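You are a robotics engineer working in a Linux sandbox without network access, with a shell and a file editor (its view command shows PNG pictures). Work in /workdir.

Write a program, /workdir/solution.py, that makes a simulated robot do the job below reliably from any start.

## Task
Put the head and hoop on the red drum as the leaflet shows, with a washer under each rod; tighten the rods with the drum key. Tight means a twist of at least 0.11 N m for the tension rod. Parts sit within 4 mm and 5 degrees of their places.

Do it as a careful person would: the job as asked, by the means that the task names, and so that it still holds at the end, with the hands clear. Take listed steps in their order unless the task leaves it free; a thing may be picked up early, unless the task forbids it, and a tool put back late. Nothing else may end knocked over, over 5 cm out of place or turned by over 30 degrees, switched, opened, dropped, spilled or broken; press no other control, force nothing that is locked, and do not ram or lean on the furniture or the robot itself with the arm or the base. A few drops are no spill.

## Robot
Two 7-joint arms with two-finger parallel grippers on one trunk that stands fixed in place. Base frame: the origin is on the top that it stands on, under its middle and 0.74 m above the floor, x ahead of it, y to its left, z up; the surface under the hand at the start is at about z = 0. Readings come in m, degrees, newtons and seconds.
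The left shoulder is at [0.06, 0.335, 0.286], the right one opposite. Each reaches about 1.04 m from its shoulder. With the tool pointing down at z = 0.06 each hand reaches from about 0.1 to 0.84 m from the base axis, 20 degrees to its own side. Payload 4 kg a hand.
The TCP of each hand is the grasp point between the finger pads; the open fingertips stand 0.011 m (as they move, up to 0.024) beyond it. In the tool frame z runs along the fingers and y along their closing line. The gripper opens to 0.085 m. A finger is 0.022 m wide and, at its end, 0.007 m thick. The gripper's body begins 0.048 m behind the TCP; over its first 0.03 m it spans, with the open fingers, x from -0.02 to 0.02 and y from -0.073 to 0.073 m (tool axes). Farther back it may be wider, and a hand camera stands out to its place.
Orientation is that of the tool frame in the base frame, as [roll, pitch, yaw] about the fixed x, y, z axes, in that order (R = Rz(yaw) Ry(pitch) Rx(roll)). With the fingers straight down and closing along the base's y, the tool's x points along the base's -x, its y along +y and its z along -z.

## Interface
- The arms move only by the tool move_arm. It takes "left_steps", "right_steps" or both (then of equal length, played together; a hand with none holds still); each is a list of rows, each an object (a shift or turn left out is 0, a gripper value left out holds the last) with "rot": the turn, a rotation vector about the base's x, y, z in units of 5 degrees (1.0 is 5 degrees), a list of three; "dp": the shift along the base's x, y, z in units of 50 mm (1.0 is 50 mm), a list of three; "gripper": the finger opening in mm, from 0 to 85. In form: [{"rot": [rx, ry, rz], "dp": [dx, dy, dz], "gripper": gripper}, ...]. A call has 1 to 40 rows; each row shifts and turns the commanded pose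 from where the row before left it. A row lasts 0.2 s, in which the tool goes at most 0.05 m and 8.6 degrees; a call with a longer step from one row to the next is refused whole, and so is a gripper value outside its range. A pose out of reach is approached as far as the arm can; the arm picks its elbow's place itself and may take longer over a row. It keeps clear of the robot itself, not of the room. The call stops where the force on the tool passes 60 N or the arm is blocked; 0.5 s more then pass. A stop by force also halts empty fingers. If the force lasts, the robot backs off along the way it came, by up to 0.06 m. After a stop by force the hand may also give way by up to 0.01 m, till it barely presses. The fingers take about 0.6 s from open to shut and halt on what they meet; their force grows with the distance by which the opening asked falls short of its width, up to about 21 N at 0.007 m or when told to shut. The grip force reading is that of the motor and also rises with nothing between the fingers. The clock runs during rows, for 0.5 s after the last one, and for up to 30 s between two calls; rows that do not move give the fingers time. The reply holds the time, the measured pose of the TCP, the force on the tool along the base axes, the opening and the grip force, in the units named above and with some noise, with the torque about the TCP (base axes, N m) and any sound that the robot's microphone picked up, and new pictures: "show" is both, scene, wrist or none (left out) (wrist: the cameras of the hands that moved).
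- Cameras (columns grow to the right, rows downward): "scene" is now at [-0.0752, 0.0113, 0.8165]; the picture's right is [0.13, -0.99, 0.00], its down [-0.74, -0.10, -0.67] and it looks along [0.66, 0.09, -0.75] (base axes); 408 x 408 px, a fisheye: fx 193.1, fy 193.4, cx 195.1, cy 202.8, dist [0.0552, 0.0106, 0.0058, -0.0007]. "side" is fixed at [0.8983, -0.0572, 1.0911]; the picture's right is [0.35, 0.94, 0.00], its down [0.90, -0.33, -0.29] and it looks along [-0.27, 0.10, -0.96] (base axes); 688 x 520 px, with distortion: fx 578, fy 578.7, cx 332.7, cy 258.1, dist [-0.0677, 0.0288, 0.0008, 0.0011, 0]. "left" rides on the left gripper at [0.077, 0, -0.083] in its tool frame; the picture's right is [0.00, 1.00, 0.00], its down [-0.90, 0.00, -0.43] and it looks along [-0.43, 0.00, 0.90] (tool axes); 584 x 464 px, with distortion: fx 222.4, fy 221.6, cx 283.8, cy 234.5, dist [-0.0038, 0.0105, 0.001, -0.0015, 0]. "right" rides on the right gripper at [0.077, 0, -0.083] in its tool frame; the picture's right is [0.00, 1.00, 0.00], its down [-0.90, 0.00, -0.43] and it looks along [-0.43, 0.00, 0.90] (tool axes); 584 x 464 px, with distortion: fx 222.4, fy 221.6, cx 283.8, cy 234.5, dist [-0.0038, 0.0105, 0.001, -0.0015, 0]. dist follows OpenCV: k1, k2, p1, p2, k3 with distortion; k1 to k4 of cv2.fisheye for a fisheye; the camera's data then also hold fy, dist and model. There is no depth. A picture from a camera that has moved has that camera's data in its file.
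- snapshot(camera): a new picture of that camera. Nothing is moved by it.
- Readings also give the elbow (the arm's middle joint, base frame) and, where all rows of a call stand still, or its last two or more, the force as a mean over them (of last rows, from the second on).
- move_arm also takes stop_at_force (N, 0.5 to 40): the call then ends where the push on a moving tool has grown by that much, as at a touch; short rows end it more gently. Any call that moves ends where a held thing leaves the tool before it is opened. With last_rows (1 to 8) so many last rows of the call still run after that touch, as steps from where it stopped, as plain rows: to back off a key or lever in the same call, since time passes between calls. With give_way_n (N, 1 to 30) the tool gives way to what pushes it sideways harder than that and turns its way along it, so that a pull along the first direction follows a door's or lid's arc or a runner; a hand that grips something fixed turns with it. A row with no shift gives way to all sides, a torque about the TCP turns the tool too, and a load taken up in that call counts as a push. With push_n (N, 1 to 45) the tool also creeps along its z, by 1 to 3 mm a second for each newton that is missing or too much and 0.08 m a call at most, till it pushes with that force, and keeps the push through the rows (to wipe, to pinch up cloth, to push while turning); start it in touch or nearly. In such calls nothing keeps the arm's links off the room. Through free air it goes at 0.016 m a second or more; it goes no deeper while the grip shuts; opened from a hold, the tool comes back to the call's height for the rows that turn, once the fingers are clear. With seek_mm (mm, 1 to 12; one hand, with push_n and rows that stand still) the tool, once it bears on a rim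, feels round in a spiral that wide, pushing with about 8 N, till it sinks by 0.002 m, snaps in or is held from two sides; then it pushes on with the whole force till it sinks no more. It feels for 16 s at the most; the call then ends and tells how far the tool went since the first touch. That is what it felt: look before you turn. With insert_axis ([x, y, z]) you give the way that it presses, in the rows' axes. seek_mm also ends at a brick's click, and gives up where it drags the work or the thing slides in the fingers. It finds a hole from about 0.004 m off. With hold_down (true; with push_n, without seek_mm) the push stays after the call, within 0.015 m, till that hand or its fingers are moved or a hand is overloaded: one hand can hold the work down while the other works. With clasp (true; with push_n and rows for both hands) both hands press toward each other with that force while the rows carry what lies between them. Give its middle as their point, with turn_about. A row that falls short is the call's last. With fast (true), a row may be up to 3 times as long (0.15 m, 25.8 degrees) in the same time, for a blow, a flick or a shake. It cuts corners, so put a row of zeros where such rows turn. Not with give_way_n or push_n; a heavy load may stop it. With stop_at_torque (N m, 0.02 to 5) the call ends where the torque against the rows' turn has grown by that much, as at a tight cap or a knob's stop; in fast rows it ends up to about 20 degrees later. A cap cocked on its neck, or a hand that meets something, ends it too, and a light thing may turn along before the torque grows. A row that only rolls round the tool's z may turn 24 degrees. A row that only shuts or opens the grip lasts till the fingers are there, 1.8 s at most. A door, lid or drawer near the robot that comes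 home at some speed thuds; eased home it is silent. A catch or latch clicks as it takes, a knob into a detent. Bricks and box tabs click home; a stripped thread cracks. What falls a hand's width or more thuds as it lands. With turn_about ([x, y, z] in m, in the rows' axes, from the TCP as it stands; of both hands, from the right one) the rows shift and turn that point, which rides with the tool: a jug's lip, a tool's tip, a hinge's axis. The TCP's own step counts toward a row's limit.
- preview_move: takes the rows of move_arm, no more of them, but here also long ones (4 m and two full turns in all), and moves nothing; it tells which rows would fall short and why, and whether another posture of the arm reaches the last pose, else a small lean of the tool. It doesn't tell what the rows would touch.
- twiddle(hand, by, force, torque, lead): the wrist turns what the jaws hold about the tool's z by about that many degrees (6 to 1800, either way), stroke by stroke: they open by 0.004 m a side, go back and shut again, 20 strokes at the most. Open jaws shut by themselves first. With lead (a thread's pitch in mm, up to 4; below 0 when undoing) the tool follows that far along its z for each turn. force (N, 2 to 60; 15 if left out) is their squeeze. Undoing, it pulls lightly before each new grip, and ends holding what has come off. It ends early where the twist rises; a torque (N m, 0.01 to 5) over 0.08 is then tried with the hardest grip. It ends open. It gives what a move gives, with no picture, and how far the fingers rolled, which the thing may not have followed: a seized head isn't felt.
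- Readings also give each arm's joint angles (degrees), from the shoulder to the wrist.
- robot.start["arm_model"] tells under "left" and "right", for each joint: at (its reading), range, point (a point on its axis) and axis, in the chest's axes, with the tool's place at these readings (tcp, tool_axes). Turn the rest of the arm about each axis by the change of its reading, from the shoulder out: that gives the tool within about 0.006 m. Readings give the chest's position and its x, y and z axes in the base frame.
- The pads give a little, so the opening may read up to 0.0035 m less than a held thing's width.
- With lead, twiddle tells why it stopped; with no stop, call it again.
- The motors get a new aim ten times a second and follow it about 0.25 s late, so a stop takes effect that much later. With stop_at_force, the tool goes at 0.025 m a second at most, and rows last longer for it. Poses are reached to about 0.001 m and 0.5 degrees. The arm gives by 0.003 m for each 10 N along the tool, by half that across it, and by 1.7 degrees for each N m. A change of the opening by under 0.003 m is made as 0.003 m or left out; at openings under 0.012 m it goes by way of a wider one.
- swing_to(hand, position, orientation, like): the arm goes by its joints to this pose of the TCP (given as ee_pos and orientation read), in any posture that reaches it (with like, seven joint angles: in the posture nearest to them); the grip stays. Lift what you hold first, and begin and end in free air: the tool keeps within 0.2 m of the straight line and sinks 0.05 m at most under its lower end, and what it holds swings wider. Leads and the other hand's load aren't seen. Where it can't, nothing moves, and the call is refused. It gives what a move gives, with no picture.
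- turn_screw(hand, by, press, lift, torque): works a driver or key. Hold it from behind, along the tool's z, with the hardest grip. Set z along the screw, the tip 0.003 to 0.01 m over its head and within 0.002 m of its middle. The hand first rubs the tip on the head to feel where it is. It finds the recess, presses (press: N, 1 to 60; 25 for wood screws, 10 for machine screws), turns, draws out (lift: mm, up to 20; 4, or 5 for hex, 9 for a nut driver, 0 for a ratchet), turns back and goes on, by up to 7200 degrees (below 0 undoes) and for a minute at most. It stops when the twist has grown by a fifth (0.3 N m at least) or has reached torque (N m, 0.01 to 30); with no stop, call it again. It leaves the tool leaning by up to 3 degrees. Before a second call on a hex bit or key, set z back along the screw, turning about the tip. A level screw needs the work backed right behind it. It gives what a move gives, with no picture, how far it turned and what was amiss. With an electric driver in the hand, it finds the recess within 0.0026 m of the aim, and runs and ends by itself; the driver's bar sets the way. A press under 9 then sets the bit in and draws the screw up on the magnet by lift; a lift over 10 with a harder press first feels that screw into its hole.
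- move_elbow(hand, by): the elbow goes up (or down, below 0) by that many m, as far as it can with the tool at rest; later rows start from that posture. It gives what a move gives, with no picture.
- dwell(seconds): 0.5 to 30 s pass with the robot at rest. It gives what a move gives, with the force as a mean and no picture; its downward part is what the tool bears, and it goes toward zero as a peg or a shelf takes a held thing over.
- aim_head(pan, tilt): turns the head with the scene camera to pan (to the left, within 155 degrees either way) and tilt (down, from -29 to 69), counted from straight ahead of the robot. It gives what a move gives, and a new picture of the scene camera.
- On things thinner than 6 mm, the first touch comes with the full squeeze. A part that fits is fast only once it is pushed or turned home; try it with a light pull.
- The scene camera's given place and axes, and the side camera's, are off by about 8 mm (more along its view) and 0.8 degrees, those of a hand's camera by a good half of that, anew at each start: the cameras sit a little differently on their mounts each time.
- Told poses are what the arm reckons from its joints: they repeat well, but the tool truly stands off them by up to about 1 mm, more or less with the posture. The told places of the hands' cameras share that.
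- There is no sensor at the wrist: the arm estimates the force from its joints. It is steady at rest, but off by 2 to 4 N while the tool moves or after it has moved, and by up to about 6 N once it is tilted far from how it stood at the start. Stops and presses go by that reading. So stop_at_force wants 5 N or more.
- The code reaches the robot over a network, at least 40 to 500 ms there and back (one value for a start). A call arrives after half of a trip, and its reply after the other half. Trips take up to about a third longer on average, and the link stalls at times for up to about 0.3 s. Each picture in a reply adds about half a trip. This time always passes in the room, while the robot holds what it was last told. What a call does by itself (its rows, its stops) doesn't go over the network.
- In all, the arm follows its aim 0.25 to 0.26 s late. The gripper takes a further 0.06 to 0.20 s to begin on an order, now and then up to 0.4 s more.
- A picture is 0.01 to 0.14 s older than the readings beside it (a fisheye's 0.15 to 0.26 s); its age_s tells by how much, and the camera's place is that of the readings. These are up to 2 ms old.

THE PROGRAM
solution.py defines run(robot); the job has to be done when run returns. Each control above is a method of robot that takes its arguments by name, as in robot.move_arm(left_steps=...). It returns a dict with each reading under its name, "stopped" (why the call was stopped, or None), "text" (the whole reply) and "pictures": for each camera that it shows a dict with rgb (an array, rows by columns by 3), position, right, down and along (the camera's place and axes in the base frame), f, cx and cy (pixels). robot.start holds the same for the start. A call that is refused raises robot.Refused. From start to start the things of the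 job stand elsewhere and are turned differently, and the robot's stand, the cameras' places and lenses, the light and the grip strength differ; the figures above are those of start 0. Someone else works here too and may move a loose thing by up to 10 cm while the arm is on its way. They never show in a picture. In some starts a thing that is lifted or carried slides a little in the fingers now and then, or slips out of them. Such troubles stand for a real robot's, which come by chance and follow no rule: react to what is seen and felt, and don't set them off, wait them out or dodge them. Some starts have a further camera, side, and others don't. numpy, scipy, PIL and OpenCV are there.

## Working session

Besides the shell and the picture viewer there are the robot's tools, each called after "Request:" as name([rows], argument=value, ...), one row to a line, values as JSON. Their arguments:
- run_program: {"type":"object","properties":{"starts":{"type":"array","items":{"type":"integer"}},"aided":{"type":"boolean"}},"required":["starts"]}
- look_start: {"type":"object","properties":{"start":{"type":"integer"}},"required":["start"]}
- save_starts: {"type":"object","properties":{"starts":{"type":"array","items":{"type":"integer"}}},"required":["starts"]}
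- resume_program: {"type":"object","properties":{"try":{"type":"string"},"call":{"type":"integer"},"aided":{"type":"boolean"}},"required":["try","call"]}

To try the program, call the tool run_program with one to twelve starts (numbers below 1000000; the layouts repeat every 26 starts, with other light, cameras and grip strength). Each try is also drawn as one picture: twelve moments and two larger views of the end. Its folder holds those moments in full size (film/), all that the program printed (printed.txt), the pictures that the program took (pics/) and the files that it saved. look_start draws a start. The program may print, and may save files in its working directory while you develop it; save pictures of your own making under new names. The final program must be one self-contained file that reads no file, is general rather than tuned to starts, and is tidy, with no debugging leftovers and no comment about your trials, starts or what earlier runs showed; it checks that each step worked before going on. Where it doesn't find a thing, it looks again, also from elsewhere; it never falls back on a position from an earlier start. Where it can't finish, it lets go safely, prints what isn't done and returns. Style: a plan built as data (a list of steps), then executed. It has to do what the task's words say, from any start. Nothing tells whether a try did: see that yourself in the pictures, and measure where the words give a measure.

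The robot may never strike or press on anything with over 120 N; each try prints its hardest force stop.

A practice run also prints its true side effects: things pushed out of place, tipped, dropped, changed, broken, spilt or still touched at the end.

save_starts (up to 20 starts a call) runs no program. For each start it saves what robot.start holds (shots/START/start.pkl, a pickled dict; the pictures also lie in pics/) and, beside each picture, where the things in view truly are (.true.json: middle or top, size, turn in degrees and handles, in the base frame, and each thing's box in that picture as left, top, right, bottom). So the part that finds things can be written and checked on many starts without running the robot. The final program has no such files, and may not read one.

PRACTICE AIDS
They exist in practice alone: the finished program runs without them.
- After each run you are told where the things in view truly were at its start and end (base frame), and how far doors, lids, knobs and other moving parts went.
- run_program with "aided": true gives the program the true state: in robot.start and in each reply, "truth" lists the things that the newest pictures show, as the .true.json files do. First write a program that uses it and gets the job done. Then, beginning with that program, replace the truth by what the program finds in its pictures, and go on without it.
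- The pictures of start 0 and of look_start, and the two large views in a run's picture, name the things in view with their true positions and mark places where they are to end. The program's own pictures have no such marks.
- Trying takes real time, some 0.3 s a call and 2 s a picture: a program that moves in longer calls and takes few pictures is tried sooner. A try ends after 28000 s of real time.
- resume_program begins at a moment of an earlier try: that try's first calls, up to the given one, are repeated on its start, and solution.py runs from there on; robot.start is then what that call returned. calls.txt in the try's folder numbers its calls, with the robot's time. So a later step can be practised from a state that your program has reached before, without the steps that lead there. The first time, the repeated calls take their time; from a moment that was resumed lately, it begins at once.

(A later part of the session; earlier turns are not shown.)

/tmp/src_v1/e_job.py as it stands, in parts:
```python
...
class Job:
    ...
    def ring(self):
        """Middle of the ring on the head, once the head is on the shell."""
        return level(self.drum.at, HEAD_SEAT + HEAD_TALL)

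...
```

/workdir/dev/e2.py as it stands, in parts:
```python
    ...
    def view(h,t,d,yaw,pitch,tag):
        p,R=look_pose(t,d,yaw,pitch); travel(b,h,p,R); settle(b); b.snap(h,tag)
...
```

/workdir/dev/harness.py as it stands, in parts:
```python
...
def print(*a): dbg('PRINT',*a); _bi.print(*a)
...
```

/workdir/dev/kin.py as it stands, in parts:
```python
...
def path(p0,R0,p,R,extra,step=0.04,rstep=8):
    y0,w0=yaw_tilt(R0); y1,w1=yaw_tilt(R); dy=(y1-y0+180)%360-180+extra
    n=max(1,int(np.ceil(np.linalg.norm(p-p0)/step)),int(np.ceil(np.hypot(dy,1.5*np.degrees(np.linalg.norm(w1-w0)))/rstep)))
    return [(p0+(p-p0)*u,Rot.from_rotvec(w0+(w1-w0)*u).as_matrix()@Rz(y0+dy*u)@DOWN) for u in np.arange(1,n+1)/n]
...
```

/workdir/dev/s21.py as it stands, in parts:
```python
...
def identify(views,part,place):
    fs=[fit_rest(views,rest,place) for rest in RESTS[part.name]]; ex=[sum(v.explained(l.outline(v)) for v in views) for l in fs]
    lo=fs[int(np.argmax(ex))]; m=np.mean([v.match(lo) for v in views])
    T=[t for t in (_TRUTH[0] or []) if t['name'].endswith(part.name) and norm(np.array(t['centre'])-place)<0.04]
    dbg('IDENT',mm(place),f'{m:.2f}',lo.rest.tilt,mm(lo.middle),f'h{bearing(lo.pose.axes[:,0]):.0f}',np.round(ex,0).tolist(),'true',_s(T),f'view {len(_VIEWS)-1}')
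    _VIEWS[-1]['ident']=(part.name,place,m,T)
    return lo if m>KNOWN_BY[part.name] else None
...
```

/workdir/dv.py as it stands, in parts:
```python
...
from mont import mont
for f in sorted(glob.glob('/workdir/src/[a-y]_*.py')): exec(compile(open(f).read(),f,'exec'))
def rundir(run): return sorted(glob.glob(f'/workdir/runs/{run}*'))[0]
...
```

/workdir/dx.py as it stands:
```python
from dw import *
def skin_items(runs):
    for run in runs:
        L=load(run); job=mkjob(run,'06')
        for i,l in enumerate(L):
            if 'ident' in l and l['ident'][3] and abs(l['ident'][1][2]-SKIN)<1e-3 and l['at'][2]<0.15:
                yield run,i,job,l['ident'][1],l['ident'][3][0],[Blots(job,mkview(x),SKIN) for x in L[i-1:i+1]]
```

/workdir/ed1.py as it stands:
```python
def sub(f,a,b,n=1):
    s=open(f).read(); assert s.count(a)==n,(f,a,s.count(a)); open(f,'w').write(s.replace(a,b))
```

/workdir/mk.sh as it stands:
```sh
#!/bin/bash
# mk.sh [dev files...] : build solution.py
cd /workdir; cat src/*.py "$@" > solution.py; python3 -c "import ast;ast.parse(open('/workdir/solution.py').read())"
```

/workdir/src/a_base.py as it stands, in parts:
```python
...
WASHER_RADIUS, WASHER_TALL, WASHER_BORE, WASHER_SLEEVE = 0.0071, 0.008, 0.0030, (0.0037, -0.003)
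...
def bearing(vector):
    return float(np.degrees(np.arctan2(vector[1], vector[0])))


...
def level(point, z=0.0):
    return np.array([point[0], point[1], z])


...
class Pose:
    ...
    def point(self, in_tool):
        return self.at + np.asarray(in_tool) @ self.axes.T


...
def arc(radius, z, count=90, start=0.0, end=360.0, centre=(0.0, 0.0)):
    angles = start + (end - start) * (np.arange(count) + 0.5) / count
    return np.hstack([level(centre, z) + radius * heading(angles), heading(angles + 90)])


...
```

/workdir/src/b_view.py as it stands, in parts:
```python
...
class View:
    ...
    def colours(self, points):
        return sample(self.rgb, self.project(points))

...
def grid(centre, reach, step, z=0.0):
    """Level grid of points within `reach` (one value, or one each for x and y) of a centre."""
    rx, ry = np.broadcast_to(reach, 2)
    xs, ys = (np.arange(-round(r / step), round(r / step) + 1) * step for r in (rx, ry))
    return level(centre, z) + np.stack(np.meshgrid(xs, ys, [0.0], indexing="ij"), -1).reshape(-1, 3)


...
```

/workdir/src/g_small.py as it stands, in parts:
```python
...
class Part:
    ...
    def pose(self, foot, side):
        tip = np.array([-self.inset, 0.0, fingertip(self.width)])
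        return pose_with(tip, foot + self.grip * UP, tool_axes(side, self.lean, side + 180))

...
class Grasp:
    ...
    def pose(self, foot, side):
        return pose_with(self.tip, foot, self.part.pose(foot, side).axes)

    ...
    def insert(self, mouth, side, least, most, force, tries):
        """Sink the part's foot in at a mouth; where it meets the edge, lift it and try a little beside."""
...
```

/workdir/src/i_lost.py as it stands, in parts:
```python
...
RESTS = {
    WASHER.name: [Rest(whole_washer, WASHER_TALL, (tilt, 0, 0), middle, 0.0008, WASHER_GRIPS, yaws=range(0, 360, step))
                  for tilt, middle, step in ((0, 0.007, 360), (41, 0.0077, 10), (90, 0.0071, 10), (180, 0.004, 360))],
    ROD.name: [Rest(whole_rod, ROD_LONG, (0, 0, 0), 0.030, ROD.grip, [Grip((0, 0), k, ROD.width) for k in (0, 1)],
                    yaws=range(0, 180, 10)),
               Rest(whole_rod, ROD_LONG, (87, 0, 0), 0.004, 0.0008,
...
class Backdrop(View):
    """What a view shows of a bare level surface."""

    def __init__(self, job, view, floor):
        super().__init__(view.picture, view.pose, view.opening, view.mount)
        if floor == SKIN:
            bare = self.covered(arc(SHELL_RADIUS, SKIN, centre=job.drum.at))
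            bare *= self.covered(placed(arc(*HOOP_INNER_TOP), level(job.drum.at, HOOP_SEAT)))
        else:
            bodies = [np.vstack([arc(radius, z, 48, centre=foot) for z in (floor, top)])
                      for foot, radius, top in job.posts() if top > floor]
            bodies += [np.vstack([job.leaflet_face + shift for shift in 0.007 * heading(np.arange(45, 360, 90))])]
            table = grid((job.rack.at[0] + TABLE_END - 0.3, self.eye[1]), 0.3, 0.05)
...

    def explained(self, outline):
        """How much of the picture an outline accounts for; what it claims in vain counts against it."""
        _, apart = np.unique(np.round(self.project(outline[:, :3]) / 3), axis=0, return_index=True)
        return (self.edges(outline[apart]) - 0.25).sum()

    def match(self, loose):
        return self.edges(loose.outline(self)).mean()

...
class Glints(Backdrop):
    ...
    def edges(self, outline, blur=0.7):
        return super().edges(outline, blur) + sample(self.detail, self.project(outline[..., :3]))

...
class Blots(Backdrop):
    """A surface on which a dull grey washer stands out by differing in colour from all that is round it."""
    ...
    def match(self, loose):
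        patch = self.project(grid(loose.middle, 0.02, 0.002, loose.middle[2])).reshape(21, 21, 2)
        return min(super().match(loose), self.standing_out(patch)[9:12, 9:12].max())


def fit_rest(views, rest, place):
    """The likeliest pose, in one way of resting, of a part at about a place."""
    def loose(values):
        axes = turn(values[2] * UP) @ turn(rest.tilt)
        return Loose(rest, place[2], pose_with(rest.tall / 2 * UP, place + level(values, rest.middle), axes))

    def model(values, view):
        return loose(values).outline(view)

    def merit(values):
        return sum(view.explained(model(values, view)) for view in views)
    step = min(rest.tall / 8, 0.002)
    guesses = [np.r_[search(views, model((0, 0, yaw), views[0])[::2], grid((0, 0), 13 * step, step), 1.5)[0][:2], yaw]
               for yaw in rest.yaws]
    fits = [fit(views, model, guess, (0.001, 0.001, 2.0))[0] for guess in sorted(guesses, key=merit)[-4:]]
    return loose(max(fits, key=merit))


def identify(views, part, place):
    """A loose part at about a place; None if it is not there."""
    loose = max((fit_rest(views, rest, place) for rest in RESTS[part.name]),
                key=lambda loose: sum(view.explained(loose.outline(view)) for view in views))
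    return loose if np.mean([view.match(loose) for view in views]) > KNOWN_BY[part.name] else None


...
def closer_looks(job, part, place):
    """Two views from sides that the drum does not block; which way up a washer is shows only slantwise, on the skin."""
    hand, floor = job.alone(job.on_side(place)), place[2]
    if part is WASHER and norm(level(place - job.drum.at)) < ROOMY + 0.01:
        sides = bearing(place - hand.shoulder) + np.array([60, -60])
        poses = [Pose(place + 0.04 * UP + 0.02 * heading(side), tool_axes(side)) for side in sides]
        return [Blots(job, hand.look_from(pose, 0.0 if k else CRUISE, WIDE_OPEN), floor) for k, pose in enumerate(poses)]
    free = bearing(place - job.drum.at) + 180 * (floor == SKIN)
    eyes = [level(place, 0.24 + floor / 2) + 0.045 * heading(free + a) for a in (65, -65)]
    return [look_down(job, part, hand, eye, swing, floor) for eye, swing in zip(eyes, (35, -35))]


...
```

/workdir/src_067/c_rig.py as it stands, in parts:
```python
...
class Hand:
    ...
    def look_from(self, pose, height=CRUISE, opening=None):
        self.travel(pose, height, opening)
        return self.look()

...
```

```bash
cd /workdir; cat > /tmp/e1.py <<'E'
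import sys; sys.path.insert(0,'/workdir')
from ed1 import sub
f='src/i_lost.py'
sub(f,'''    """What a view shows of a bare level surface."""

''','''    """What a view shows of a bare level surface."""
    height_step = 0.0  # by how much a fit tries varying a part's height

''')
sub(f,'''    def explained(self, outline):
        """How much of the picture an outline accounts for; what it claims in vain counts against it."""
        _, apart''','''    def explained(self, loose):
        """How much of the picture a part's outline accounts for; what it claims in vain counts against it."""
        outline = loose.outline(self)
        _, apart''')
sub(f,'''def fit_rest(views, rest, place):''','''class CloseUp(Blots):
    """A slanted view of a washer from so near that the black of its bore tells which way up it is."""
    height_step = 0.001

    def explained(self, loose):
        from_above = (self.eye - loose.middle) @ loose.pose.axes[:, 2] > 0
        rings = arc(0.0012, WASHER_TALL if from_above else WASHER_SLEEVE[1], 8), arc(0.005, WASHER_TALL / 2, 16)
        bore, body = (np.median(self.colours(loose.pose.point(ring[:, :3])).mean(1)) + 5 for ring in rings)
        return super().explained(loose) + 15 * max(np.log(body / bore), 0.0)


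def fit_rest(views, rest, place):''')
sub(f,'''place + level(values, rest.middle), axes))''','''place + level(values, rest.middle + values[3]), axes))''')
sub(f,'''        return sum(view.explained(model(values, view)) for view in views)''','''        return sum(view.explained(loose(values)) for view in views)''')
sub(f,'''model((0, 0, yaw), views[0])[::2], grid((0, 0), 13 * step, step), 1.5)[0][:2], yaw]''','''model((0, 0, yaw, 0), views[0])[::2], grid((0, 0), 13 * step, step), 1.5)[0][:2], yaw, 0]''')
sub(f,'''guess, (0.001, 0.001, 2.0))[0]''','''guess, (0.001, 0.001, 2.0, views[0].height_step))[0]''')
sub(f,'''view.explained(loose.outline(view)) for view in views))''','''view.explained(loose) for view in views))''')
sub(f,'''return [Blots(job, hand.look_from(pose, 0.0 if k''','''return [CloseUp(job, hand.look_from(pose, 0.0 if k''')
sub('dx.py','Blots(job','CloseUp(job')
sub('dev/s21.py','v.explained(l.outline(v))','v.explained(l)')
E
python3 /tmp/e1.py; cat dv.py | head -30; cat > tx4.py <<'E'
from dx import *
import time
for run,i,job,place,T,views in skin_items(['073_start85','073_start70','073_start58']):
    t0=time.time()
    fs=[fit_rest(views,rest,place) for rest in RESTS['washer']]; ex=[sum(v.explained(l) for v in views) for l in fs]
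    lo=fs[int(np.argmax(ex))]
    print(f"{run[-2:]}:{i} t{T['tilt']} y{T['yaw']:.0f}: ->",lo.rest.tilt[0],f'h{bearing(lo.pose.axes[:,0]):.0f}',np.round(ex).tolist(),f'm{np.mean([v.match(lo) for v in views]):.2f}',np.round((lo.middle-T['centre'])*1e3,1),f'{time.time()-t0:.1f}s')
E
python3 tx4.py
```

```text
# offline helpers
import glob,pickle,time,numpy as np,cv2
from mont import mont
for f in sorted(glob.glob('/workdir/src/[a-y]_*.py')): exec(compile(open(f).read(),f,'exec'))
def rundir(run): return sorted(glob.glob(f'/workdir/runs/{run}*'))[0]
def load(run): return [l for f in sorted(glob.glob(f'/workdir/runs/{run}/log*.pkl')) for l in pickle.load(open(f,'rb'))]
def mkview(l,mount=None):
    h=l['cam']; mount=l['mount'] if mount is None else mount[h] if isinstance(mount,dict) else mount
    if 'state' in l:
        s=l['state']; return View(l['pic'],Pose(np.array(s[h+'_ee_pos']),Rotation.from_euler('xyz',s[h+'_orientation'],degrees=True).as_matrix()),s[h+'_grip_width'],mount)
    return View(l['pic'],Pose(l['at'],l['axes']),l['opening'],mount)
_x=np.load('/workdir/cal0.npy'); M0={'right':_x[:6],'left':_x[6:12]}
def draw(v,outlines=(),S=2,box=None,mask=False,gamma=.8,text=None):
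    im=(255*(v.rgb[...,::-1]/255)**gamma).astype(np.uint8)
    if mask: im[v.open_sight<.5]=im[v.open_sight<.5]//2+np.array([0,60,0],np.uint8)
    x0,y0,x1,y1=box or (0,0,im.shape[1],im.shape[0])
    im=cv2.copyMakeBorder(im,200,200,200,200,cv2.BORDER_CONSTANT)[y0+200:y1+200,x0+200:x1+200]
    im=cv2.resize(im,None,fx=S,fy=S,interpolation=cv2.INTER_CUBIC if S>=1 else cv2.INTER_AREA)
    for k,o in enumerate(outlines):
        for u in v.project(o[:,:3]): cv2.circle(im,tuple(np.round(((u-[x0,y0]+.5)*S-.5)*16).astype(int).tolist()),16 if S>2.5 else 10,[(0,255,0),(0,0,255),(0,255,255),(255,255,0)][k%4],-1,cv2.LINE_AA,4)
    if text: cv2.putText(im,str(text),(3,14),0,.45,(0,255,255),1)
    return im
def box_at(v,p,r): u=np.clip(v.project(np.array(p,float)),0,[583,463]).astype(int); return (int(u[0]-r),int(u[1]-r),int(u[0]+r),int(u[1]+r))
mm=lambda x:np.round(np.array(x)*1000,2).tolist()
def tru(l,name): return [t for t in l['truth'] if t['name']==name]
85:10 t180 y62: -> 180 h-3 [33.0, 29.0, 16.0, 59.0] m0.52 [ 0.7 -0.9 -2. ] 2.1s
85:13 t180 y-54: -> 180 h2 [28.0, 11.0, 16.0, 54.0] m0.51 [ 0.4 -1.3 -1.8] 2.0s
85:16 t90 y-180: -> 90 h-180 [15.0, 16.0, 39.0, 10.0] m0.51 [0.5 0.5 0.3] 2.0s
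85:19 t0 y-135: -> 0 h1 [73.0, 32.0, 13.0, 38.0] m0.74 [ 0.8 -0.9  1.2] 2.1s
85:58 t0 y91: -> 0 h0 [75.0, 34.0, 34.0, 40.0] m0.77 [ 1.1 -0.4  2.4] 2.2s
85:73 t180 y67: -> 180 h-2 [27.0, 11.0, 36.0, 66.0] m0.57 [ 1.7 -0.4 -0.4] 2.1s
85:101 t90 y139: -> 90 h138 [6.0, 10.0, 37.0, 7.0] m0.53 [2.2 0.6 1.2] 2.0s
85:104 t0 y-45: -> 0 h-0 [74.0, 40.0, 35.0, 39.0] m0.77 [ 0.8 -0.5  1.8] 2.0s
70:23 t0 y106: -> 0 h4 [79.0, 41.0, 12.0, 38.0] m0.76 [-0.1  0.1  0.9] 1.9s
70:62 t90 y-90: -> 90 h92 [2.0, 10.0, 46.0, 1.0] m0.68 [1.4 0.1 0.3] 2.1s
70:65 t90 y1: -> 90 h-178 [12.0, 19.0, 63.0, 30.0] m0.59 [0.3 1.7 0.6] 2.1s
70:68 t0 y46: -> 0 h-3 [75.0, 50.0, 33.0, 35.0] m0.77 [0.1 0.2 1.1] 2.0s
70:96 t180 y166: -> 180 h2 [38.0, 12.0, 14.0, 68.0] m0.59 [ 0.2  0.7 -2. ] 2.1s
70:99 t90 y9: -> 90 h-171 [11.0, 12.0, 66.0, 13.0] m0.57 [-0.4  1.3  0.6] 2.0s
70:102 t180 y-179: -> 180 h3 [35.0, 9.0, 20.0, 61.0] m0.56 [-0.3  0.4 -1.8] 2.1s
70:105 t90 y0: -> 90 h-179 [11.0, 13.0, 63.0, 20.0] m0.59 [0.8 1.8 0.8] 2.1s
70:108 t180 y179: -> 180 h3 [32.0, 27.0, 15.0, 65.0] m0.56 [ 0.1 -0.1 -1.6] 2.0s
70:118 t90 y0: -> 90 h-179 [11.0, 13.0, 60.0, 23.0] m0.58 [-0.2  1.5  0.5] 2.1s
70:121 t180 y-180: -> 180 h-2 [37.0, 6.0, 17.0, 67.0] m0.58 [-0.4  0.2 -1.6] 2.2s
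70:124 t90 y0: -> 90 h-180 [10.0, 19.0, 65.0, 23.0] m0.61 [0.5 2.1 0.4] 2.0s
58:23 t0 y102: -> 0 h-1 [71.0, 42.0, 13.0, 40.0] m0.73 [-0.9 -0.6  1. ] 1.9s
```

```bash
cd /workdir; cat dev/s14.py; for f in t5*.py; do echo "== $f"; head -5 $f | cut -c1-220; done; grep -l "IDENT" runs/*/out.txt | tr '\n' ' '
```

```text
_SLIP=[None]; _JOB=[None]
def _T(hand,names=('tension rod','drum key','sleeved washer')):
    return [t for t in (_ROBOT[0].snapshot(camera=hand.name).get('truth') or []) if t['name'] in names]
def _s(T): return [(t['name'][-3:],t['centre'],t['yaw'],t['tilt']) for t in T]
_travel0=Hand.travel
def _travel(self,goal,height=0.0,opening=None,then=()):
    job=_JOB[0]
    if _SLIP[0] and _SLIP[0][1]!='lug' and job.held is not None and job.held.hand is self and job.held.part.name==_SLIP[0][0] and job.key_on is None and job.pinch is None and norm(level(goal.at-self.aim.at))>0.065:
        name,mode,u,a=_SLIP[0]; _SLIP[0]=None; g=job.held
        if mode=='fall':
            way=self.route(goal,height); n=int(u*(len(way)-1)); way=way[:n+4]+[way[:n+4][-1]]*3
            poses=[self.aim]+way; rows=[row(q.at-p.at,rotvec(q.axes@p.axes.T)) for p,q in zip(poses,poses[1:])]
            rows[max(n-1,0)]['gripper']=g.part.width*1000+9; self.aim=way[-1]; job.rig.call('move_arm',**{self.name+'_steps':rows})
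            dbg('DROP',name,mode,n,'near',mm(way[min(n,len(way)-1)].at))
        else:
            spots=[level(job.drum.at,SKIN)+(0.02+0.055*u)*heading(a)] if mode!='table' else [level(job.drum.at)+(0.15+0.05*u)*heading(self.outward*(60+a/9))]
            side=90*self.outward
            tilt={'edge':turn(-50*heading(side+90)),'flat':turn(45*heading(side)),'table':turn(40*heading(side-90*self.outward+90*self.outward))}[mode]
            p=g.pose(spots[0],side); foot=spots[0]+({'edge':0.007}.get(mode,0.03))*UP
            if mode=='table': tilt=turn(-35*self.outward*heading(0)); p=g.pose(spots[0],0.0)
            _travel0(self,pose_with(g.tip,foot,tilt@p.axes),0.25)
            self.grip(0.04); dbg('DROP',name,mode,mm(foot)); self.rise(0.06)
        self.grip(0.0); raise Trouble('forced slip')
    return _travel0(self,goal,height,opening,then)
Hand.travel=_travel
_aim0=Grasp.aim_at
def _aim(self,foot,side):
    _aim0(self,foot,side)
    if _SLIP[0] and _SLIP[0][1]=='lug' and _SLIP[0][0]==self.part.name:
        u=_SLIP[0][2]; _SLIP[0]=None; self.hand.rise(0.012*(u-0.5) if self.part is not ROD else 0.04*(u-0.8)); self.hand.grip(self.part.width+0.009); self.hand.rig.call('dwell',seconds=1)
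        dbg('DROP',self.part.name,'lug',mm(self.foot),_s([t for t in _T(self.hand) if norm(np.array(t['centre'])-self.foot)<0.06])); raise Trouble('forced slip')
Grasp.aim_at=_aim
def _wreck(job):
    _TAG[0]='wreck'; _small()
    for h in job.rig.hands: h.look()
_ident0=identify
def identify(views,part,place):
    t0=_time.time()
    lo=max((fit_rest(views,rest,place) for rest in RESTS[part.name]),key=lambda l:sum(v.explained(l.outline(v)) for v in views))
    m=np.mean([v.edges(lo.outline(v)).mean() for v in views])
    T=[t for t in (_TRUTH[0] or []) if t['name'].endswith(part.name) and norm(np.array(t['centre'])-place)<0.05]
    dbg('IDENT',part.name,'at',mm(place),f'{m:.2f}',lo.rest.tilt,mm(lo.middle),f'h{bearing(lo.pose.axes[:,0]):.0f}','true',_s(T),f'view {len(_VIEWS)-1} {_time.time()-t0:.0f}s')
    _VIEWS[-1]['ident']=(part.name,place,m)
    return lo if m>KNOWN_BY[part.name] else None
_pinch0=Pinch.__init__
def _pinch(self,job,loose,hands,grips,leans):
    _pinch0(self,job,loose,hands,grips,leans)
    dbg('PINCH',self.hand.name,self.grip,f'lean {norm(side_and_lean(self.tool.axes)[1]):.0f} w{self.hand.opening*1e3:.1f}')
Pinch.__init__=_pinch
_retr0=retrieve
def retrieve(job,part,hand):
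    tag=_TAG[0]; _TAG[0]='retrieve'; dbg('RETRIEVE',part.name,hand.name,f'real {_time.time()-_T0:.0f}')
    try: g=_retr0(job,part,hand)
    finally: _TAG[0]=tag
    T=[t for t in _T(g.hand) if norm(np.array(t['centre'])-g.foot)<0.04]
    dbg('GOT',part.name,'foot',mm(g.foot),f'w{g.hand.opening*1e3:.1f}',_s(T),f'real {_time.time()-_T0:.0f}'); return g
def _visit(job,k): Strokes(job,k)
def _drops(job,first=0):
    rng=np.random.default_rng(int(job.drum.yaw*100)%1000)
    w=int(rng.integers(4)) if rng.random()<0.5 else -1; r=rng.permutation(4)[:2]
    steps=[(7+k,f'washer {k}',put_washer,k,('washer','lug',rng.random(),0) if k==w else None) for k in range(4)]
    steps+=[(11+k,f'rod {k}',put_rod,k,('rod','lug' if k==r[0] else 'fall',rng.random()*(1 if k==r[0] else 0.3),0) if k==r[0] or k==r[1] and rng.random()<0.5 else None) for k in range(4)]
    modes=['lug','fall',str(rng.choice(['edge','flat'])),str(rng.choice(['table','fall']))]; rng.shuffle(modes)
    steps+=[(15+k,f'key {k}',_visit,k,('key',modes[k],rng.random(),rng.uniform(0,360))) for k in range(4)]
    for i,name,f,k,slip in steps:
        if i<first or f is put_rod and k not in job.washers or f is _visit and k not in job.rods: continue
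        _TAG[0]=f.__name__; dbg('STEP',i,name,f'real {_time.time()-_T0:.0f} robot {job.rig.readings["time"]}'); _SLIP[0]=slip
        if not attempt(job,name,f,k):
            dbg('GAVEUP',name); _wreck(job); give_up(job,[])
            if f is _visit: return
        _SLIP[0]=None; _dump(job,i)
    dbg('STEP 23 back'); attempt(job,'back',return_key); clear_hands(job); dbg('STEP 25 end',f'real {_time.time()-_T0:.0f}')
def run(robot):
    _MOST[0]=1500; _LONGEST[0]=5400
    robot=_ROBOT[0]=_Proxy(robot); job=_JOB[0]=Job(robot)
    try:
        for i,(name,f,*a) in enumerate(PLAN[:7]):
            _TAG[0]=f.__name__; dbg('STEP',i,name,f'real {_time.time()-_T0:.0f} robot {job.rig.readings["time"]}')
            if not attempt(job,name,f,*a): dbg('GAVEUP',name); _save(); return
        _dump(job,6); _drops(job)
    except Exception: dbg('FAIL',_tb.format_exc())
    _save()
== t5.py
from dv import *
M=pickle.load(open('M019.pkl','rb'))
four=lambda o,c,y:np.vstack([placed(o,c,y+90*k) for k in range(4)])
for s in range(1,7):
    L=load(f'019_start{s}'); T={t['name']:t for l in L for t in l['truth']}
== t50.py
from dv import *
import sys,os
from multiprocessing import Pool
def one(d):
    L=load(os.path.basename(d)); out=[]
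== t51.py
from dv import *
D=pickle.load(open('/tmp/ears.pkl','rb'))
def best(views,shape,guess,reach):
    r=locate(views,shape,guess,reach,-9)
    return r,agreement(views,lambda v:r.put(shape(turn(-r.yaw*UP)@(v.eye-r.at))))
== t52.py
from dv import *
D=pickle.load(open('/tmp/ears.pkl','rb'))
def best(views,shape,guess,reach):
    r=locate(views,shape,guess,reach,-9)
    return r,agreement(views,lambda v:r.put(shape(turn(-r.yaw*UP)@(v.eye-r.at))))
== t53.py
from dv import *
R=pickle.load(open('/tmp/earsR2.pkl','rb'))
P=sorted([r for r in R if r[1]==10 and r[0]],key=lambda r:r[3]-r[4])[:5]; N=[r for r in R if r[1]==10 and not r[0]]
N2=sorted([r for r in R if r[1]==1],key=lambda r:r[4]-r[3])[:4]
ims=[]
== t54.py
from dv import *
L=load('066_start85')
ims=[]
for i in (30,31):
    v=mkview(L[i]); ims.append(draw(v,[placed(HOOP,np.array([.509,.2282,0]))],S=1))
== t55.py
from dv import *
import re,sys
from multiprocessing import Pool
def job(d):
    run=d.split('/')[-1]
== t56.py
from dv import *
import re,sys
from multiprocessing import Pool
def flat(vs,g,reach):
    o,=search(vs,HOOP,grid(g,reach,0.001,g[2]),1.0)
runs/043_start26/out.txt runs/043_start27/out.txt runs/043_start28/out.txt runs/043_start29/out.txt runs/043_start30/out.txt runs/043_start31/out.txt runs/043_start33/out.txt runs/043_start34/out.txt runs/043_start35/out.txt runs/043_start36/out.txt runs/043_start37/out.txt runs/045_start38/out.txt runs/045_start39/out.txt runs/045_start40/out.txt runs/045_start41/out.txt runs/045_start42/out.txt runs/045_start43/out.txt runs/045_start44/out.txt runs/045_start45/out.txt runs/045_start46/out.txt runs/045_start47/out.txt runs/045_start48/out.txt runs/045_start49/out.txt runs/073_start58/out.txt runs/073_start70/out.txt runs/073_start85/out.txt 
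```

```bash
cd /workdir; diff src_067/i_lost.py src/i_lost.py | grep '^<' | cut -c1-200; cat src/z_run.py src/y_plan.py
```

```text
< KNOWN_BY = {WASHER.name: 0.8, ROD.name: 0.45, KEY.name: 0.55}  # the least match of a loose part's outline
<     WASHER.name: [Rest(washer_shape, WASHER_TALL, (0, 0, 0), 0.009, 0.0075, [Grip((0, 0), k, WASHER.width) for k in (0, 1)])],
<     ROD.name: [Rest(whole_rod, ROD_LONG, (0, 0, 0), 0.030, ROD.grip, [Grip((0, 0), k, ROD.width) for k in (0, 1)]),
<     KEY.name: [Rest(whole_key, KEY_TALL, (0, 0, 0), 0.020, KEY.grip, [Grip((x, 0), 1, KEY.width) for x in (0.0, 0.018, -0.018)]),
<     """What a view shows of a bare level surface, where bright metal stands out as fine detail."""
<         self.open_sight = cv2.erode(self.open_sight * bare, np.ones((5, 5), np.uint8))
<         plain = cv2.medianBlur(np.ascontiguousarray(view.picture["rgb"]), 11)
<         fine = np.minimum(abs(cv2.GaussianBlur(np.log((self.rgb + 50) / (plain + 50.0)), (0, 0), 0.6).mean(2)), 0.11)
<         fine = np.maximum(fine - 2 * np.median(fine) - 0.008, 0).astype(np.float32) * self.open_sight
<         marks = [placed(RING, job.ring), *(arc(WASHER_BORE, RACK_TOP, 12, centre=job.slot(RACK_PITCH * k)) for k in range(8))]
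<         cv2.polylines(fine, [np.round(self.project(mark[:, :3])).astype(np.int32) for mark in marks], True, 0.0, 3)
<         self.floor, self.detail = floor, 14 * cv2.GaussianBlur(fine, (0, 0), 1.4)
<     def edges(self, outline, blur=0.7):
<         return super().edges(outline, blur) + sample(self.detail, self.project(outline[..., :3]))
< 
<     def explained(self, outline):
<         """How much of the picture an outline accounts for; what it claims in vain counts against it."""
<         """The places below the camera that show the most fine detail, each with how much."""
<         busy = sample(self.detail, self.project(points)).reshape(161, 161)
<         busy = cv2.GaussianBlur(busy, (0, 0), 6.0).ravel()
<         while len(found) < 3 and busy.max() > 0.08:
<             busy[np.linalg.norm(points - found[-1][1], axis=1) < 0.045] = 0
<         return Loose(rest, place[2], pose_with(rest.tall / 2 * UP, place + level(values, rest.middle), axes))
<         return sum(view.explained(model(values, view)) for view in views)
<     guesses = [np.r_[search(views, model((0, 0, yaw), views[0])[::2], grid((0, 0), 0.026, 0.002), 1.5)[0][:2], yaw]
<                for yaw in range(0, 360 if any(rest.tilt) else 180, 10)]
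<     fits = [fit(views, model, guess, (0.001, 0.001, 2.0))[0] for guess in sorted(guesses, key=merit)[-4:]]
<                 key=lambda loose: sum(view.explained(loose.outline(view)) for view in views))
<     return loose if np.mean([view.edges(loose.outline(view)).mean() for view in views]) > KNOWN_BY[part.name] else None
< def look_down(job, hand, eye, swing, floor):
<     return Backdrop(job, job.alone(hand).look_from(pose, CRUISE, WIDE_OPEN), floor)
< def likely_places(job):
<     """The specks on the head's skin, on the table round the drum and on the rack, the plainest first."""
<     over_rack = level(job.slot(0.21), 0.28) + 0.03 * heading(0)
<     for eyes, floor, most in (([level(job.drum.at, 0.33)], SKIN, 2), (over_table, 0.0, 5), ([over_rack], RACK_TOP, 2)):
<         specks = [speck for eye in eyes for speck in look_down(job, job.on_side(eye), eye, 0.0, floor).specks()]
<     """Take a closer look at every likely place, from two sides that the drum does not block."""
<     for place in likely_places(job):
<         hand, floor = job.on_side(place), place[2]
<         free = bearing(place - job.drum.at) + 180 * (floor == SKIN)
<         eyes = [level(place, 0.24 + floor / 2) + 0.045 * heading(free + a) for a in (65, -65)]
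<         loose = identify([look_down(job, hand, eye, swing, floor) for eye, swing in zip(eyes, (35, -35))], part, place)
<     """A loose part, picked up any way that the room round it allows."""
<         self.job, self.loose = job, loose
<         ease, self.hand, self.grip, tool = max((self.option(*choice) for choice in product(hands, grips, (90, -90), leans)),
<                                                 key=lambda option: option[0])
<         """How easy a grip is, with the hand, the grip and the tool's pose."""
<         low_corner = (0.007 * np.sign(lean), 0.0, fingertip(grip.width))
<         tool = pose_with(low_corner, loose.pose.point((x, 0.0, z)), tool_axes(side, lean, side))
<         return ease - 0.00003 * (abs(lean) + abs(grip.slant)) - 0.0001 * norm(tool.at - hand.shoulder), hand, grip, tool
<     def lay_on_head(self):
<         """Put the part down on the middle of the skin; one that stood on edge is tipped, so that it falls flat."""
<         hand, loose, job = self.hand, self.loose, self.job
<         axes = turn(-30 * hand.outward * bool(loose.rest.tilt[1]) * heading(0)) @ turn(-self.tool.side * UP) @ loose.pose.axes
<         self.carry(axes, level(job.drum.at, SKIN + loose.rest.middle + 0.02) - axes[:, 2] * loose.rest.tall / 2, CRUISE)
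<     for _ in range(3):
<         if norm(level(loose.middle - job.drum.at)) > 0.06 or not rest.steady:
<             Pinch(job, loose, job.rig.hands, rest.grips, (0, 10, -10, 20, -20, 30, -30)).lay_on_head()


def free_hands(job):
    """Put down what is clasped, leave the key on its rod, and lift the hands into free air."""
    if job.clasp is not None:
        job.clasp.put_back()
    for hand in job.rig.hands:
        hand.braced, hand.aim = False, hand.pose
    if job.held is not None and (job.key_on is not None or not job.held.holds()):
        (leave_key if job.held.part is KEY else let_go)(job)
    if job.pinch is not None and not job.pinch.holds():
        job.pinch = None
    for hand in job.rig.hands:
        if hand.opening < 0.023 and all(load is None or load.hand is not hand for load in (job.held, job.pinch)):
            hand.grip(0.024)
    job.rig.move({hand: hand.within_reach(hand.aim.shifted(max(CRUISE - hand.aim.at[2], 0.0) * UP)) for hand in job.rig.hands}, 0.01)
    if job.pinch is not None:
        job.pinch.lay_on_head()


def recover(job):
    """After trouble: free the hands, and see where the drum is and how its hoop lies."""
    free_hands(job)
    unwind_arms(job)
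    if len(job.drum_shape) > 1:
        hand = job.left if job.held is not None and job.held.hand is job.right else job.right
        locate_drum(job, job.alone(hand))
        if job.lug_top == EAR_SEAT and len(job.rods) < 4:
            seat_hoop(job, hand, inspect_hoop(job, hand))


def lay_down(job):
    """Set a held small part down on the table, beside the drum."""
    if job.held is not None:
        hand = job.alone(job.held.hand)
        hand.travel(job.held.pose(level(job.drum.at, 0.03) + 0.19 * heading(90 * hand.outward), 0.0), CRUISE)
        job.held.lower(0.0)
        let_go(job)


def attempt(job, name, action, *arguments):
    """Do one step of the plan, trying again after trouble; tell whether it is done."""
    for retry in range(TRIES):
        try:
            if retry:
                recover(job)
            action(job, *arguments)
            return True
        except Trouble as trouble:
            print(f"{name}: {trouble}")
    return False


def give_up(job, steps):
    for action in (free_hands, lay_down, clear_hands):
        try:
            action(job)
        except Trouble as trouble:
            print(f"while letting go: {trouble}")
    print("Not done: " + "; ".join(name for name, *_ in steps))


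def run(robot):
    job = Job(robot)
    for number, step in enumerate(PLAN):
        if not attempt(job, *step):
            return give_up(job, PLAN[number:])
    print("The drum is assembled.")


# ---------------------------------------------------------------- the plan

def unwind_arms(job):
    for hand in job.rig.hands:
        hand.unwind()


def clear_hands(job):
    for hand in job.rig.hands:
        hand.park()


TRIES, CROSSWISE = 4, (3, 1, 0, 2)
PLAN = [
    ("ready the arms", unwind_arms),
    ("find the head", locate_head),
    ("measure the right camera", measure_right_camera),
    ("find the leaflet and the rack", locate_furnishings),
    ("put the head on the shell", fit_head),
    ("measure the left camera", measure_left_camera),
    ("put the hoop on the head", fit_hoop_on),
    *((f"put washer {k + 1} on its ear", put_washer, k) for k in range(4)),
    *((f"put rod {k + 1} into its lug", put_rod, k) for k in range(4)),
    *((f"run rod {k + 1} down", run_down, k) for k in range(4)),
    *((f"tighten rod {k + 1}", tighten, k) for k in CROSSWISE),
    ("put the key back", return_key),
    ("move the hands clear", clear_hands),
]
```

```bash
cd /workdir; sed -i 's/^_SEED=1/_SEED=2/' dev/s21.py; python3 - <<'E'
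from ed1 import sub
sub('dev/s14.py','v.explained(l.outline(v))','v.explained(l)')
sub('dev/s14.py','m=np.mean([v.edges(lo.outline(v)).mean() for v in views])','m=np.mean([v.match(lo) for v in views])')
E
./mk.sh dev/harness.py dev/s21.py
```

```text
(no output)
```

Request:
run_program(starts=[85,70,3,17,44,95], aided=true)

```text
start 85: the program ran to its end; ended at 1078 s after 555 calls; force stops 0; side effects: none; picture: runs/074_start85/film.png
truly, at the start (base frame, m): drum shell middle [0.504, -0.034, 0.05], turned -89.0 degrees; drum head middle [0.56, -0.295, 0.069], turned 90.0 degrees; drum hoop middle [0.508, 0.228, 0.015], turned -2.0 degrees; sleeved washer middle [0.694, -0.17, 0.033], turned 90.0 degrees; sleeved washer middle [0.694, -0.132, 0.033], turned 90.0 degrees; sleeved washer middle [0.694, -0.094, 0.033], turned 90.0 degrees; sleeved washer middle [0.694, -0.056, 0.033], turned 90.0 degrees; tension rod middle [0.694, -0.018, 0.03], turned 90.0 degrees; tension rod middle [0.694, 0.02, 0.03], turned 90.0 degrees; tension rod middle [0.694, 0.058, 0.03], turned 90.0 degrees; tension rod middle [0.694, 0.096, 0.03], turned 90.0 degrees; leaflet middle [0.241, -0.052, 0.133], turned 96.0 degrees
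truly, at the end (base frame, m): drum shell middle [0.504, -0.034, 0.05], turned -89.0 degrees; drum head middle [0.505, -0.034, 0.093], turned 90.0 degrees; drum hoop middle [0.505, -0.033, 0.098], turned 91.0 degrees; sleeved washer middle [0.59, 0.055, 0.097], turned 46.0 degrees; sleeved washer middle [0.418, 0.052, 0.097], turned 0.0 degrees; sleeved washer middle [0.42, -0.121, 0.097], turned 46.0 degrees; sleeved washer middle [0.613, -0.102, 0.006], turned 81.0 degrees; tension rod middle [0.694, -0.018, 0.03], turned 90.0 degrees; tension rod middle [0.694, 0.02, 0.03], turned 90.0 degrees; tension rod middle [0.694, 0.058, 0.03], turned 90.0 degrees; tension rod middle [0.694, 0.096, 0.03], turned 90.0 degrees; yellow patch lead middle [0.415, 0.532, 0.004]; microphone barrel middle [0.34, -0.63, 0.052], turned -90.0 degrees; yellow patch plug middle [0.276, 0.508, 0.008], turned -90.0 degrees; green patch lead middle [0.415, 0.625, 0.004]; yellow patch plug middle [0.276, 0.556, 0.008], turned -90.0 degrees
washer 0: forced slip
washer 1: forced slip
washer 2: forced slip
washer 3: forced slip
washer 3: there is no room to pick a loose part up
washer 3: there is no room to pick a loose part up
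Not done:

start 70: the program ran to its end; ended at 1332 s after 606 calls; force stops 0; side effects: tom washer3 is still touched; picture: runs/074_start70/film.png
truly, at the start (base frame, m): drum shell middle [0.524, -0.066, 0.05], turned -178.0 degrees; drum head middle [0.56, -0.295, 0.069], turned 90.0 degrees; drum hoop middle [0.554, 0.322, 0.015], turned -156.0 degrees; sleeved washer middle [0.694, -0.17, 0.033], turned 90.0 degrees; sleeved washer middle [0.694, -0.132, 0.033], turned 90.0 degrees; sleeved washer middle [0.694, -0.094, 0.033], turned 90.0 degrees; sleeved washer middle [0.694, -0.056, 0.033], turned 90.0 degrees; tension rod middle [0.694, -0.018, 0.03], turned 90.0 degrees; tension rod middle [0.694, 0.02, 0.03], turned 90.0 degrees; tension rod middle [0.694, 0.058, 0.03], turned 90.0 degrees; tension rod middle [0.694, 0.096, 0.03], turned 90.0 degrees; leaflet middle [0.221, -0.022, 0.133], turned 102.0 degrees; drum key middle [0.694, 0.145, 0.05], turned -180.0 degrees
truly, at the end (base frame, m): drum shell middle [0.524, -0.066, 0.05], turned -178.0 degrees; drum head middle [0.524, -0.065, 0.093], turned 75.0 degrees; drum hoop middle [0.524, -0.066, 0.098], turned -178.0 degrees; sleeved washer middle [0.607, 0.024, 0.097], turned 1.0 degrees; sleeved washer middle [0.434, 0.017, 0.097], turned 90.0 degrees; sleeved washer middle [0.441, -0.155, 0.097], turned 91.0 degrees; sleeved washer middle [0.613, -0.148, 0.097], turned 47.0 degrees; tension rod middle [0.694, -0.018, 0.03], turned 90.0 degrees; tension rod middle [0.694, 0.02, 0.03], turned 90.0 degrees; tension rod middle [0.694, 0.058, 0.03], turned 90.0 degrees; tension rod middle [0.694, 0.096, 0.03], turned 90.0 degrees; yellow patch lead middle [0.415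, 0.532, 0.004]; drum key middle [0.694, 0.145, 0.05], turned -180.0 degrees; yellow patch plug middle [0.276, 0.508, 0.008], turned -90.0 degrees; green patch lead middle [0.415, 0.625, 0.004]; yellow patch plug middle [0.276, 0.556, 0.008], turned -90.0 degrees
washer 0: forced slip
washer 1: forced slip
washer 2: forced slip
washer 3: forced slip

start 3: the program ran to its end; ended at 614 s after 307 calls; force stops 0; side effects: none; picture: runs/074_start3/film.png
truly, at the start (base frame, m): drum shell middle [0.504, -0.006, 0.05], turned -119.0 degrees; drum head middle [0.56, -0.295, 0.069], turned 90.0 degrees; drum hoop middle [0.506, 0.3, 0.015], turned 21.0 degrees; sleeved washer middle [0.694, -0.17, 0.033], turned 90.0 degrees; sleeved washer middle [0.694, -0.132, 0.033], turned 90.0 degrees; sleeved washer middle [0.694, -0.094, 0.033], turned 90.0 degrees; sleeved washer middle [0.694, -0.056, 0.033], turned 90.0 degrees; tension rod middle [0.694, -0.018, 0.03], turned 90.0 degrees; tension rod middle [0.694, 0.02, 0.03], turned 90.0 degrees; tension rod middle [0.694, 0.058, 0.03], turned 90.0 degrees; tension rod middle [0.694, 0.096, 0.03], turned 90.0 degrees; leaflet middle [0.199, -0.042, 0.133], turned 97.0 degrees; drum key middle [0.694, 0.145, 0.05], turned -180.0 degrees; yellow patch lead middle [0.415, 0.532, 0.004]; yellow patch plug middle [0.276, 0.508, 0.008], turned -90.0 degrees; yellow patch plug middle [0.276, 0.556, 0.008], turned -90.0 degrees
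truly, at the end (base frame, m): drum shell middle [0.504, -0.006, 0.05], turned -119.0 degrees; drum head middle [0.503, -0.005, 0.093], turned 91.0 degrees; drum hoop middle [0.502, -0.006, 0.098], turned 61.0 degrees; sleeved washer middle [0.61, -0.319, 0.007], turned -112.0 degrees; sleeved washer middle [0.694, -0.132, 0.033], turned 90.0 degrees; sleeved washer middle [0.694, -0.094, 0.033], turned 90.0 degrees; sleeved washer middle [0.694, -0.056, 0.033], turned 90.0 degrees; tension rod middle [0.694, -0.018, 0.03], turned 90.0 degrees; tension rod middle [0.694, 0.02, 0.03], turned 90.0 degrees; tension rod middle [0.694, 0.058, 0.03], turned 90.0 degrees; tension rod middle [0.694, 0.096, 0.03], turned 90.0 degrees; yellow patch lead middle [0.415, 0.532, 0.004]; microphone barrel middle [0.34, -0.63, 0.052], turned -90.0 degrees; yellow patch plug middle [0.276, 0.508, 0.008], turned -90.0 degrees; yellow patch plug middle [0.276, 0.556, 0.008], turned -90.0 degrees; green patch lead middle [0.415, 0.625, 0.004]
washer 0: forced slip
washer 0: a loose part is not in the fingers
washer 0: a part slipped from the fingers
Not done:

start 17: the program ran to its end; ended at 868 s after 352 calls; force stops 0; side effects: none; picture: runs/074_start17/film.png
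truly, at the start (base frame, m): drum shell middle [0.488, -0.042, 0.05], turned 174.0 degrees; drum head middle [0.56, -0.295, 0.069], turned 90.0 degrees; drum hoop middle [0.517, 0.357, 0.015], turned -5.0 degrees; sleeved washer middle [0.694, -0.17, 0.033], turned 90.0 degrees; sleeved washer middle [0.694, -0.132, 0.033], turned 90.0 degrees; sleeved washer middle [0.694, -0.094, 0.033], turned 90.0 degrees; sleeved washer middle [0.694, -0.056, 0.033], turned 90.0 degrees; tension rod middle [0.694, -0.018, 0.03], turned 90.0 degrees; tension rod middle [0.694, 0.02, 0.03], turned 90.0 degrees; tension rod middle [0.694, 0.058, 0.03], turned 90.0 degrees; tension rod middle [0.694, 0.096, 0.03], turned 90.0 degrees; leaflet middle [0.236, -0.01, 0.133], turned 83.0 degrees; drum key middle [0.694, 0.145, 0.05], turned -180.0 degrees
truly, at the end (base frame, m): drum shell middle [0.488, -0.042, 0.05], turned 174.0 degrees; drum head middle [0.489, -0.042, 0.093], turned 75.0 degrees; drum hoop middle [0.488, -0.041, 0.098], turned -6.0 degrees; sleeved washer middle [0.389, -0.12, 0.007], turned -85.0 degrees; sleeved washer middle [0.694, -0.132, 0.033], turned 90.0 degrees; sleeved washer middle [0.694, -0.094, 0.033], turned 90.0 degrees; sleeved washer middle [0.694, -0.056, 0.033], turned 90.0 degrees; tension rod middle [0.694, -0.018, 0.03], turned 90.0 degrees; tension rod middle [0.694, 0.02, 0.03], turned 90.0 degrees; tension rod middle [0.694, 0.058, 0.03], turned 90.0 degrees; tension rod middle [0.694, 0.096, 0.03], turned 90.0 degrees; yellow patch lead middle [0.415, 0.532, 0.004]; microphone barrel middle [0.34, -0.63, 0.052], turned -90.0 degrees; yellow patch plug middle [0.276, 0.508, 0.008], turned -90.0 degrees; yellow patch plug middle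 [0.276, 0.556, 0.008], turned -90.0 degrees; green patch lead middle [0.415, 0.625, 0.004]
put the hoop on the head: the hoop is no longer where it was
washer 0: forced slip
washer 0: the washer was not found
washer 0: the washer was not found
Not done:

start 44: the program ran to its end; ended at 651 s after 309 calls; force stops 0; side effects: none; picture: runs/074_start44/film.png
truly, at the start (base frame, m): drum shell middle [0.524, -0.066, 0.05], turned -178.0 degrees; drum head middle [0.56, -0.295, 0.069], turned 90.0 degrees; drum hoop middle [0.554, 0.322, 0.015], turned -155.0 degrees; sleeved washer middle [0.694, -0.17, 0.033], turned 90.0 degrees; sleeved washer middle [0.694, -0.132, 0.033], turned 90.0 degrees; sleeved washer middle [0.694, -0.094, 0.033], turned 90.0 degrees; sleeved washer middle [0.694, -0.056, 0.033], turned 90.0 degrees; tension rod middle [0.694, -0.018, 0.03], turned 90.0 degrees; tension rod middle [0.694, 0.02, 0.03], turned 90.0 degrees; tension rod middle [0.694, 0.058, 0.03], turned 90.0 degrees; tension rod middle [0.694, 0.096, 0.03], turned 90.0 degrees; leaflet middle [0.221, -0.022, 0.133], turned 102.0 degrees; drum key middle [0.694, 0.145, 0.05], turned -180.0 degrees
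truly, at the end (base frame, m): drum shell middle [0.524, -0.066, 0.05], turned -178.0 degrees; drum head middle [0.524, -0.064, 0.093], turned 75.0 degrees; drum hoop middle [0.524, -0.065, 0.098], turned -178.0 degrees; sleeved washer middle [0.754, -0.143, 0.007], turned -89.0 degrees; sleeved washer middle [0.694, -0.132, 0.033], turned 90.0 degrees; sleeved washer middle [0.694, -0.094, 0.033], turned 90.0 degrees; sleeved washer middle [0.694, -0.056, 0.033], turned 90.0 degrees; tension rod middle [0.694, -0.018, 0.03], turned 90.0 degrees; tension rod middle [0.694, 0.02, 0.03], turned 90.0 degrees; tension rod middle [0.694, 0.058, 0.03], turned 90.0 degrees; tension rod middle [0.694, 0.096, 0.03], turned 90.0 degrees; yellow patch lead middle [0.415, 0.532, 0.004]; microphone barrel middle [0.34, -0.63, 0.052], turned -90.0 degrees; yellow patch plug middle [0.276, 0.508, 0.008], turned -90.0 degrees; yellow patch plug middle [0.276, 0.556, 0.008], turned -90.0 degrees; green patch lead middle [0.415, 0.625, 0.004]
washer 0: forced slip
washer 0: the washer was not found
washer 0: the washer was not found
Not done:

start 95: the program ran to its end; ended at 265 s after 137 calls; force stops 0; side effects: tom washer0 on the floor; picture: runs/074_start95/film.png
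truly, at the start (base frame, m): drum shell middle [0.488, -0.043, 0.05], turned 174.0 degrees; drum head middle [0.56, -0.295, 0.069], turned 90.0 degrees; drum hoop middle [0.517, 0.357, 0.015], turned -5.0 degrees; sleeved washer middle [0.694, -0.17, 0.033], turned 90.0 degrees; sleeved washer middle [0.694, -0.132, 0.033], turned 90.0 degrees; sleeved washer middle [0.694, -0.094, 0.033], turned 90.0 degrees; sleeved washer middle [0.694, -0.056, 0.033], turned 90.0 degrees; tension rod middle [0.694, -0.018, 0.03], turned 90.0 degrees; tension rod middle [0.694, 0.02, 0.03], turned 90.0 degrees; tension rod middle [0.694, 0.058, 0.03], turned 90.0 degrees; tension rod middle [0.694, 0.096, 0.03], turned 90.0 degrees; leaflet middle [0.236, -0.01, 0.133], turned 83.0 degrees; drum key middle [0.694, 0.145, 0.05], turned -180.0 degrees
truly, at the end (base frame, m): drum shell middle [0.488, -0.043, 0.05], turned 174.0 degrees; drum head middle [0.488, -0.042, 0.093], turned 75.0 degrees; drum hoop middle [0.488, -0.043, 0.098], turned -5.0 degrees; sleeved washer middle [0.493, 0.398, -0.733], turned 135.0 degrees; sleeved washer middle [0.694, -0.132, 0.033], turned 90.0 degrees; sleeved washer middle [0.694, -0.094, 0.033], turned 90.0 degrees; sleeved washer middle [0.694, -0.056, 0.033], turned 90.0 degrees; tension rod middle [0.694, -0.018, 0.03], turned 90.0 degrees; tension rod middle [0.694, 0.02, 0.03], turned 90.0 degrees; tension rod middle [0.694, 0.058, 0.03], turned 90.0 degrees; tension rod middle [0.694, 0.096, 0.03], turned 90.0 degrees; drum key middle [0.694, 0.145, 0.05], turned -180.0 degrees; microphone barrel middle [0.34, -0.63, 0.052], turned -90.0 degrees; leaflet middle [0.236, -0.01, 0.133], turned 83.0 degrees; microphone body middle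 [0.37, -0.73, 0.024], turned -90.0 degrees
washer 0: forced slip
```

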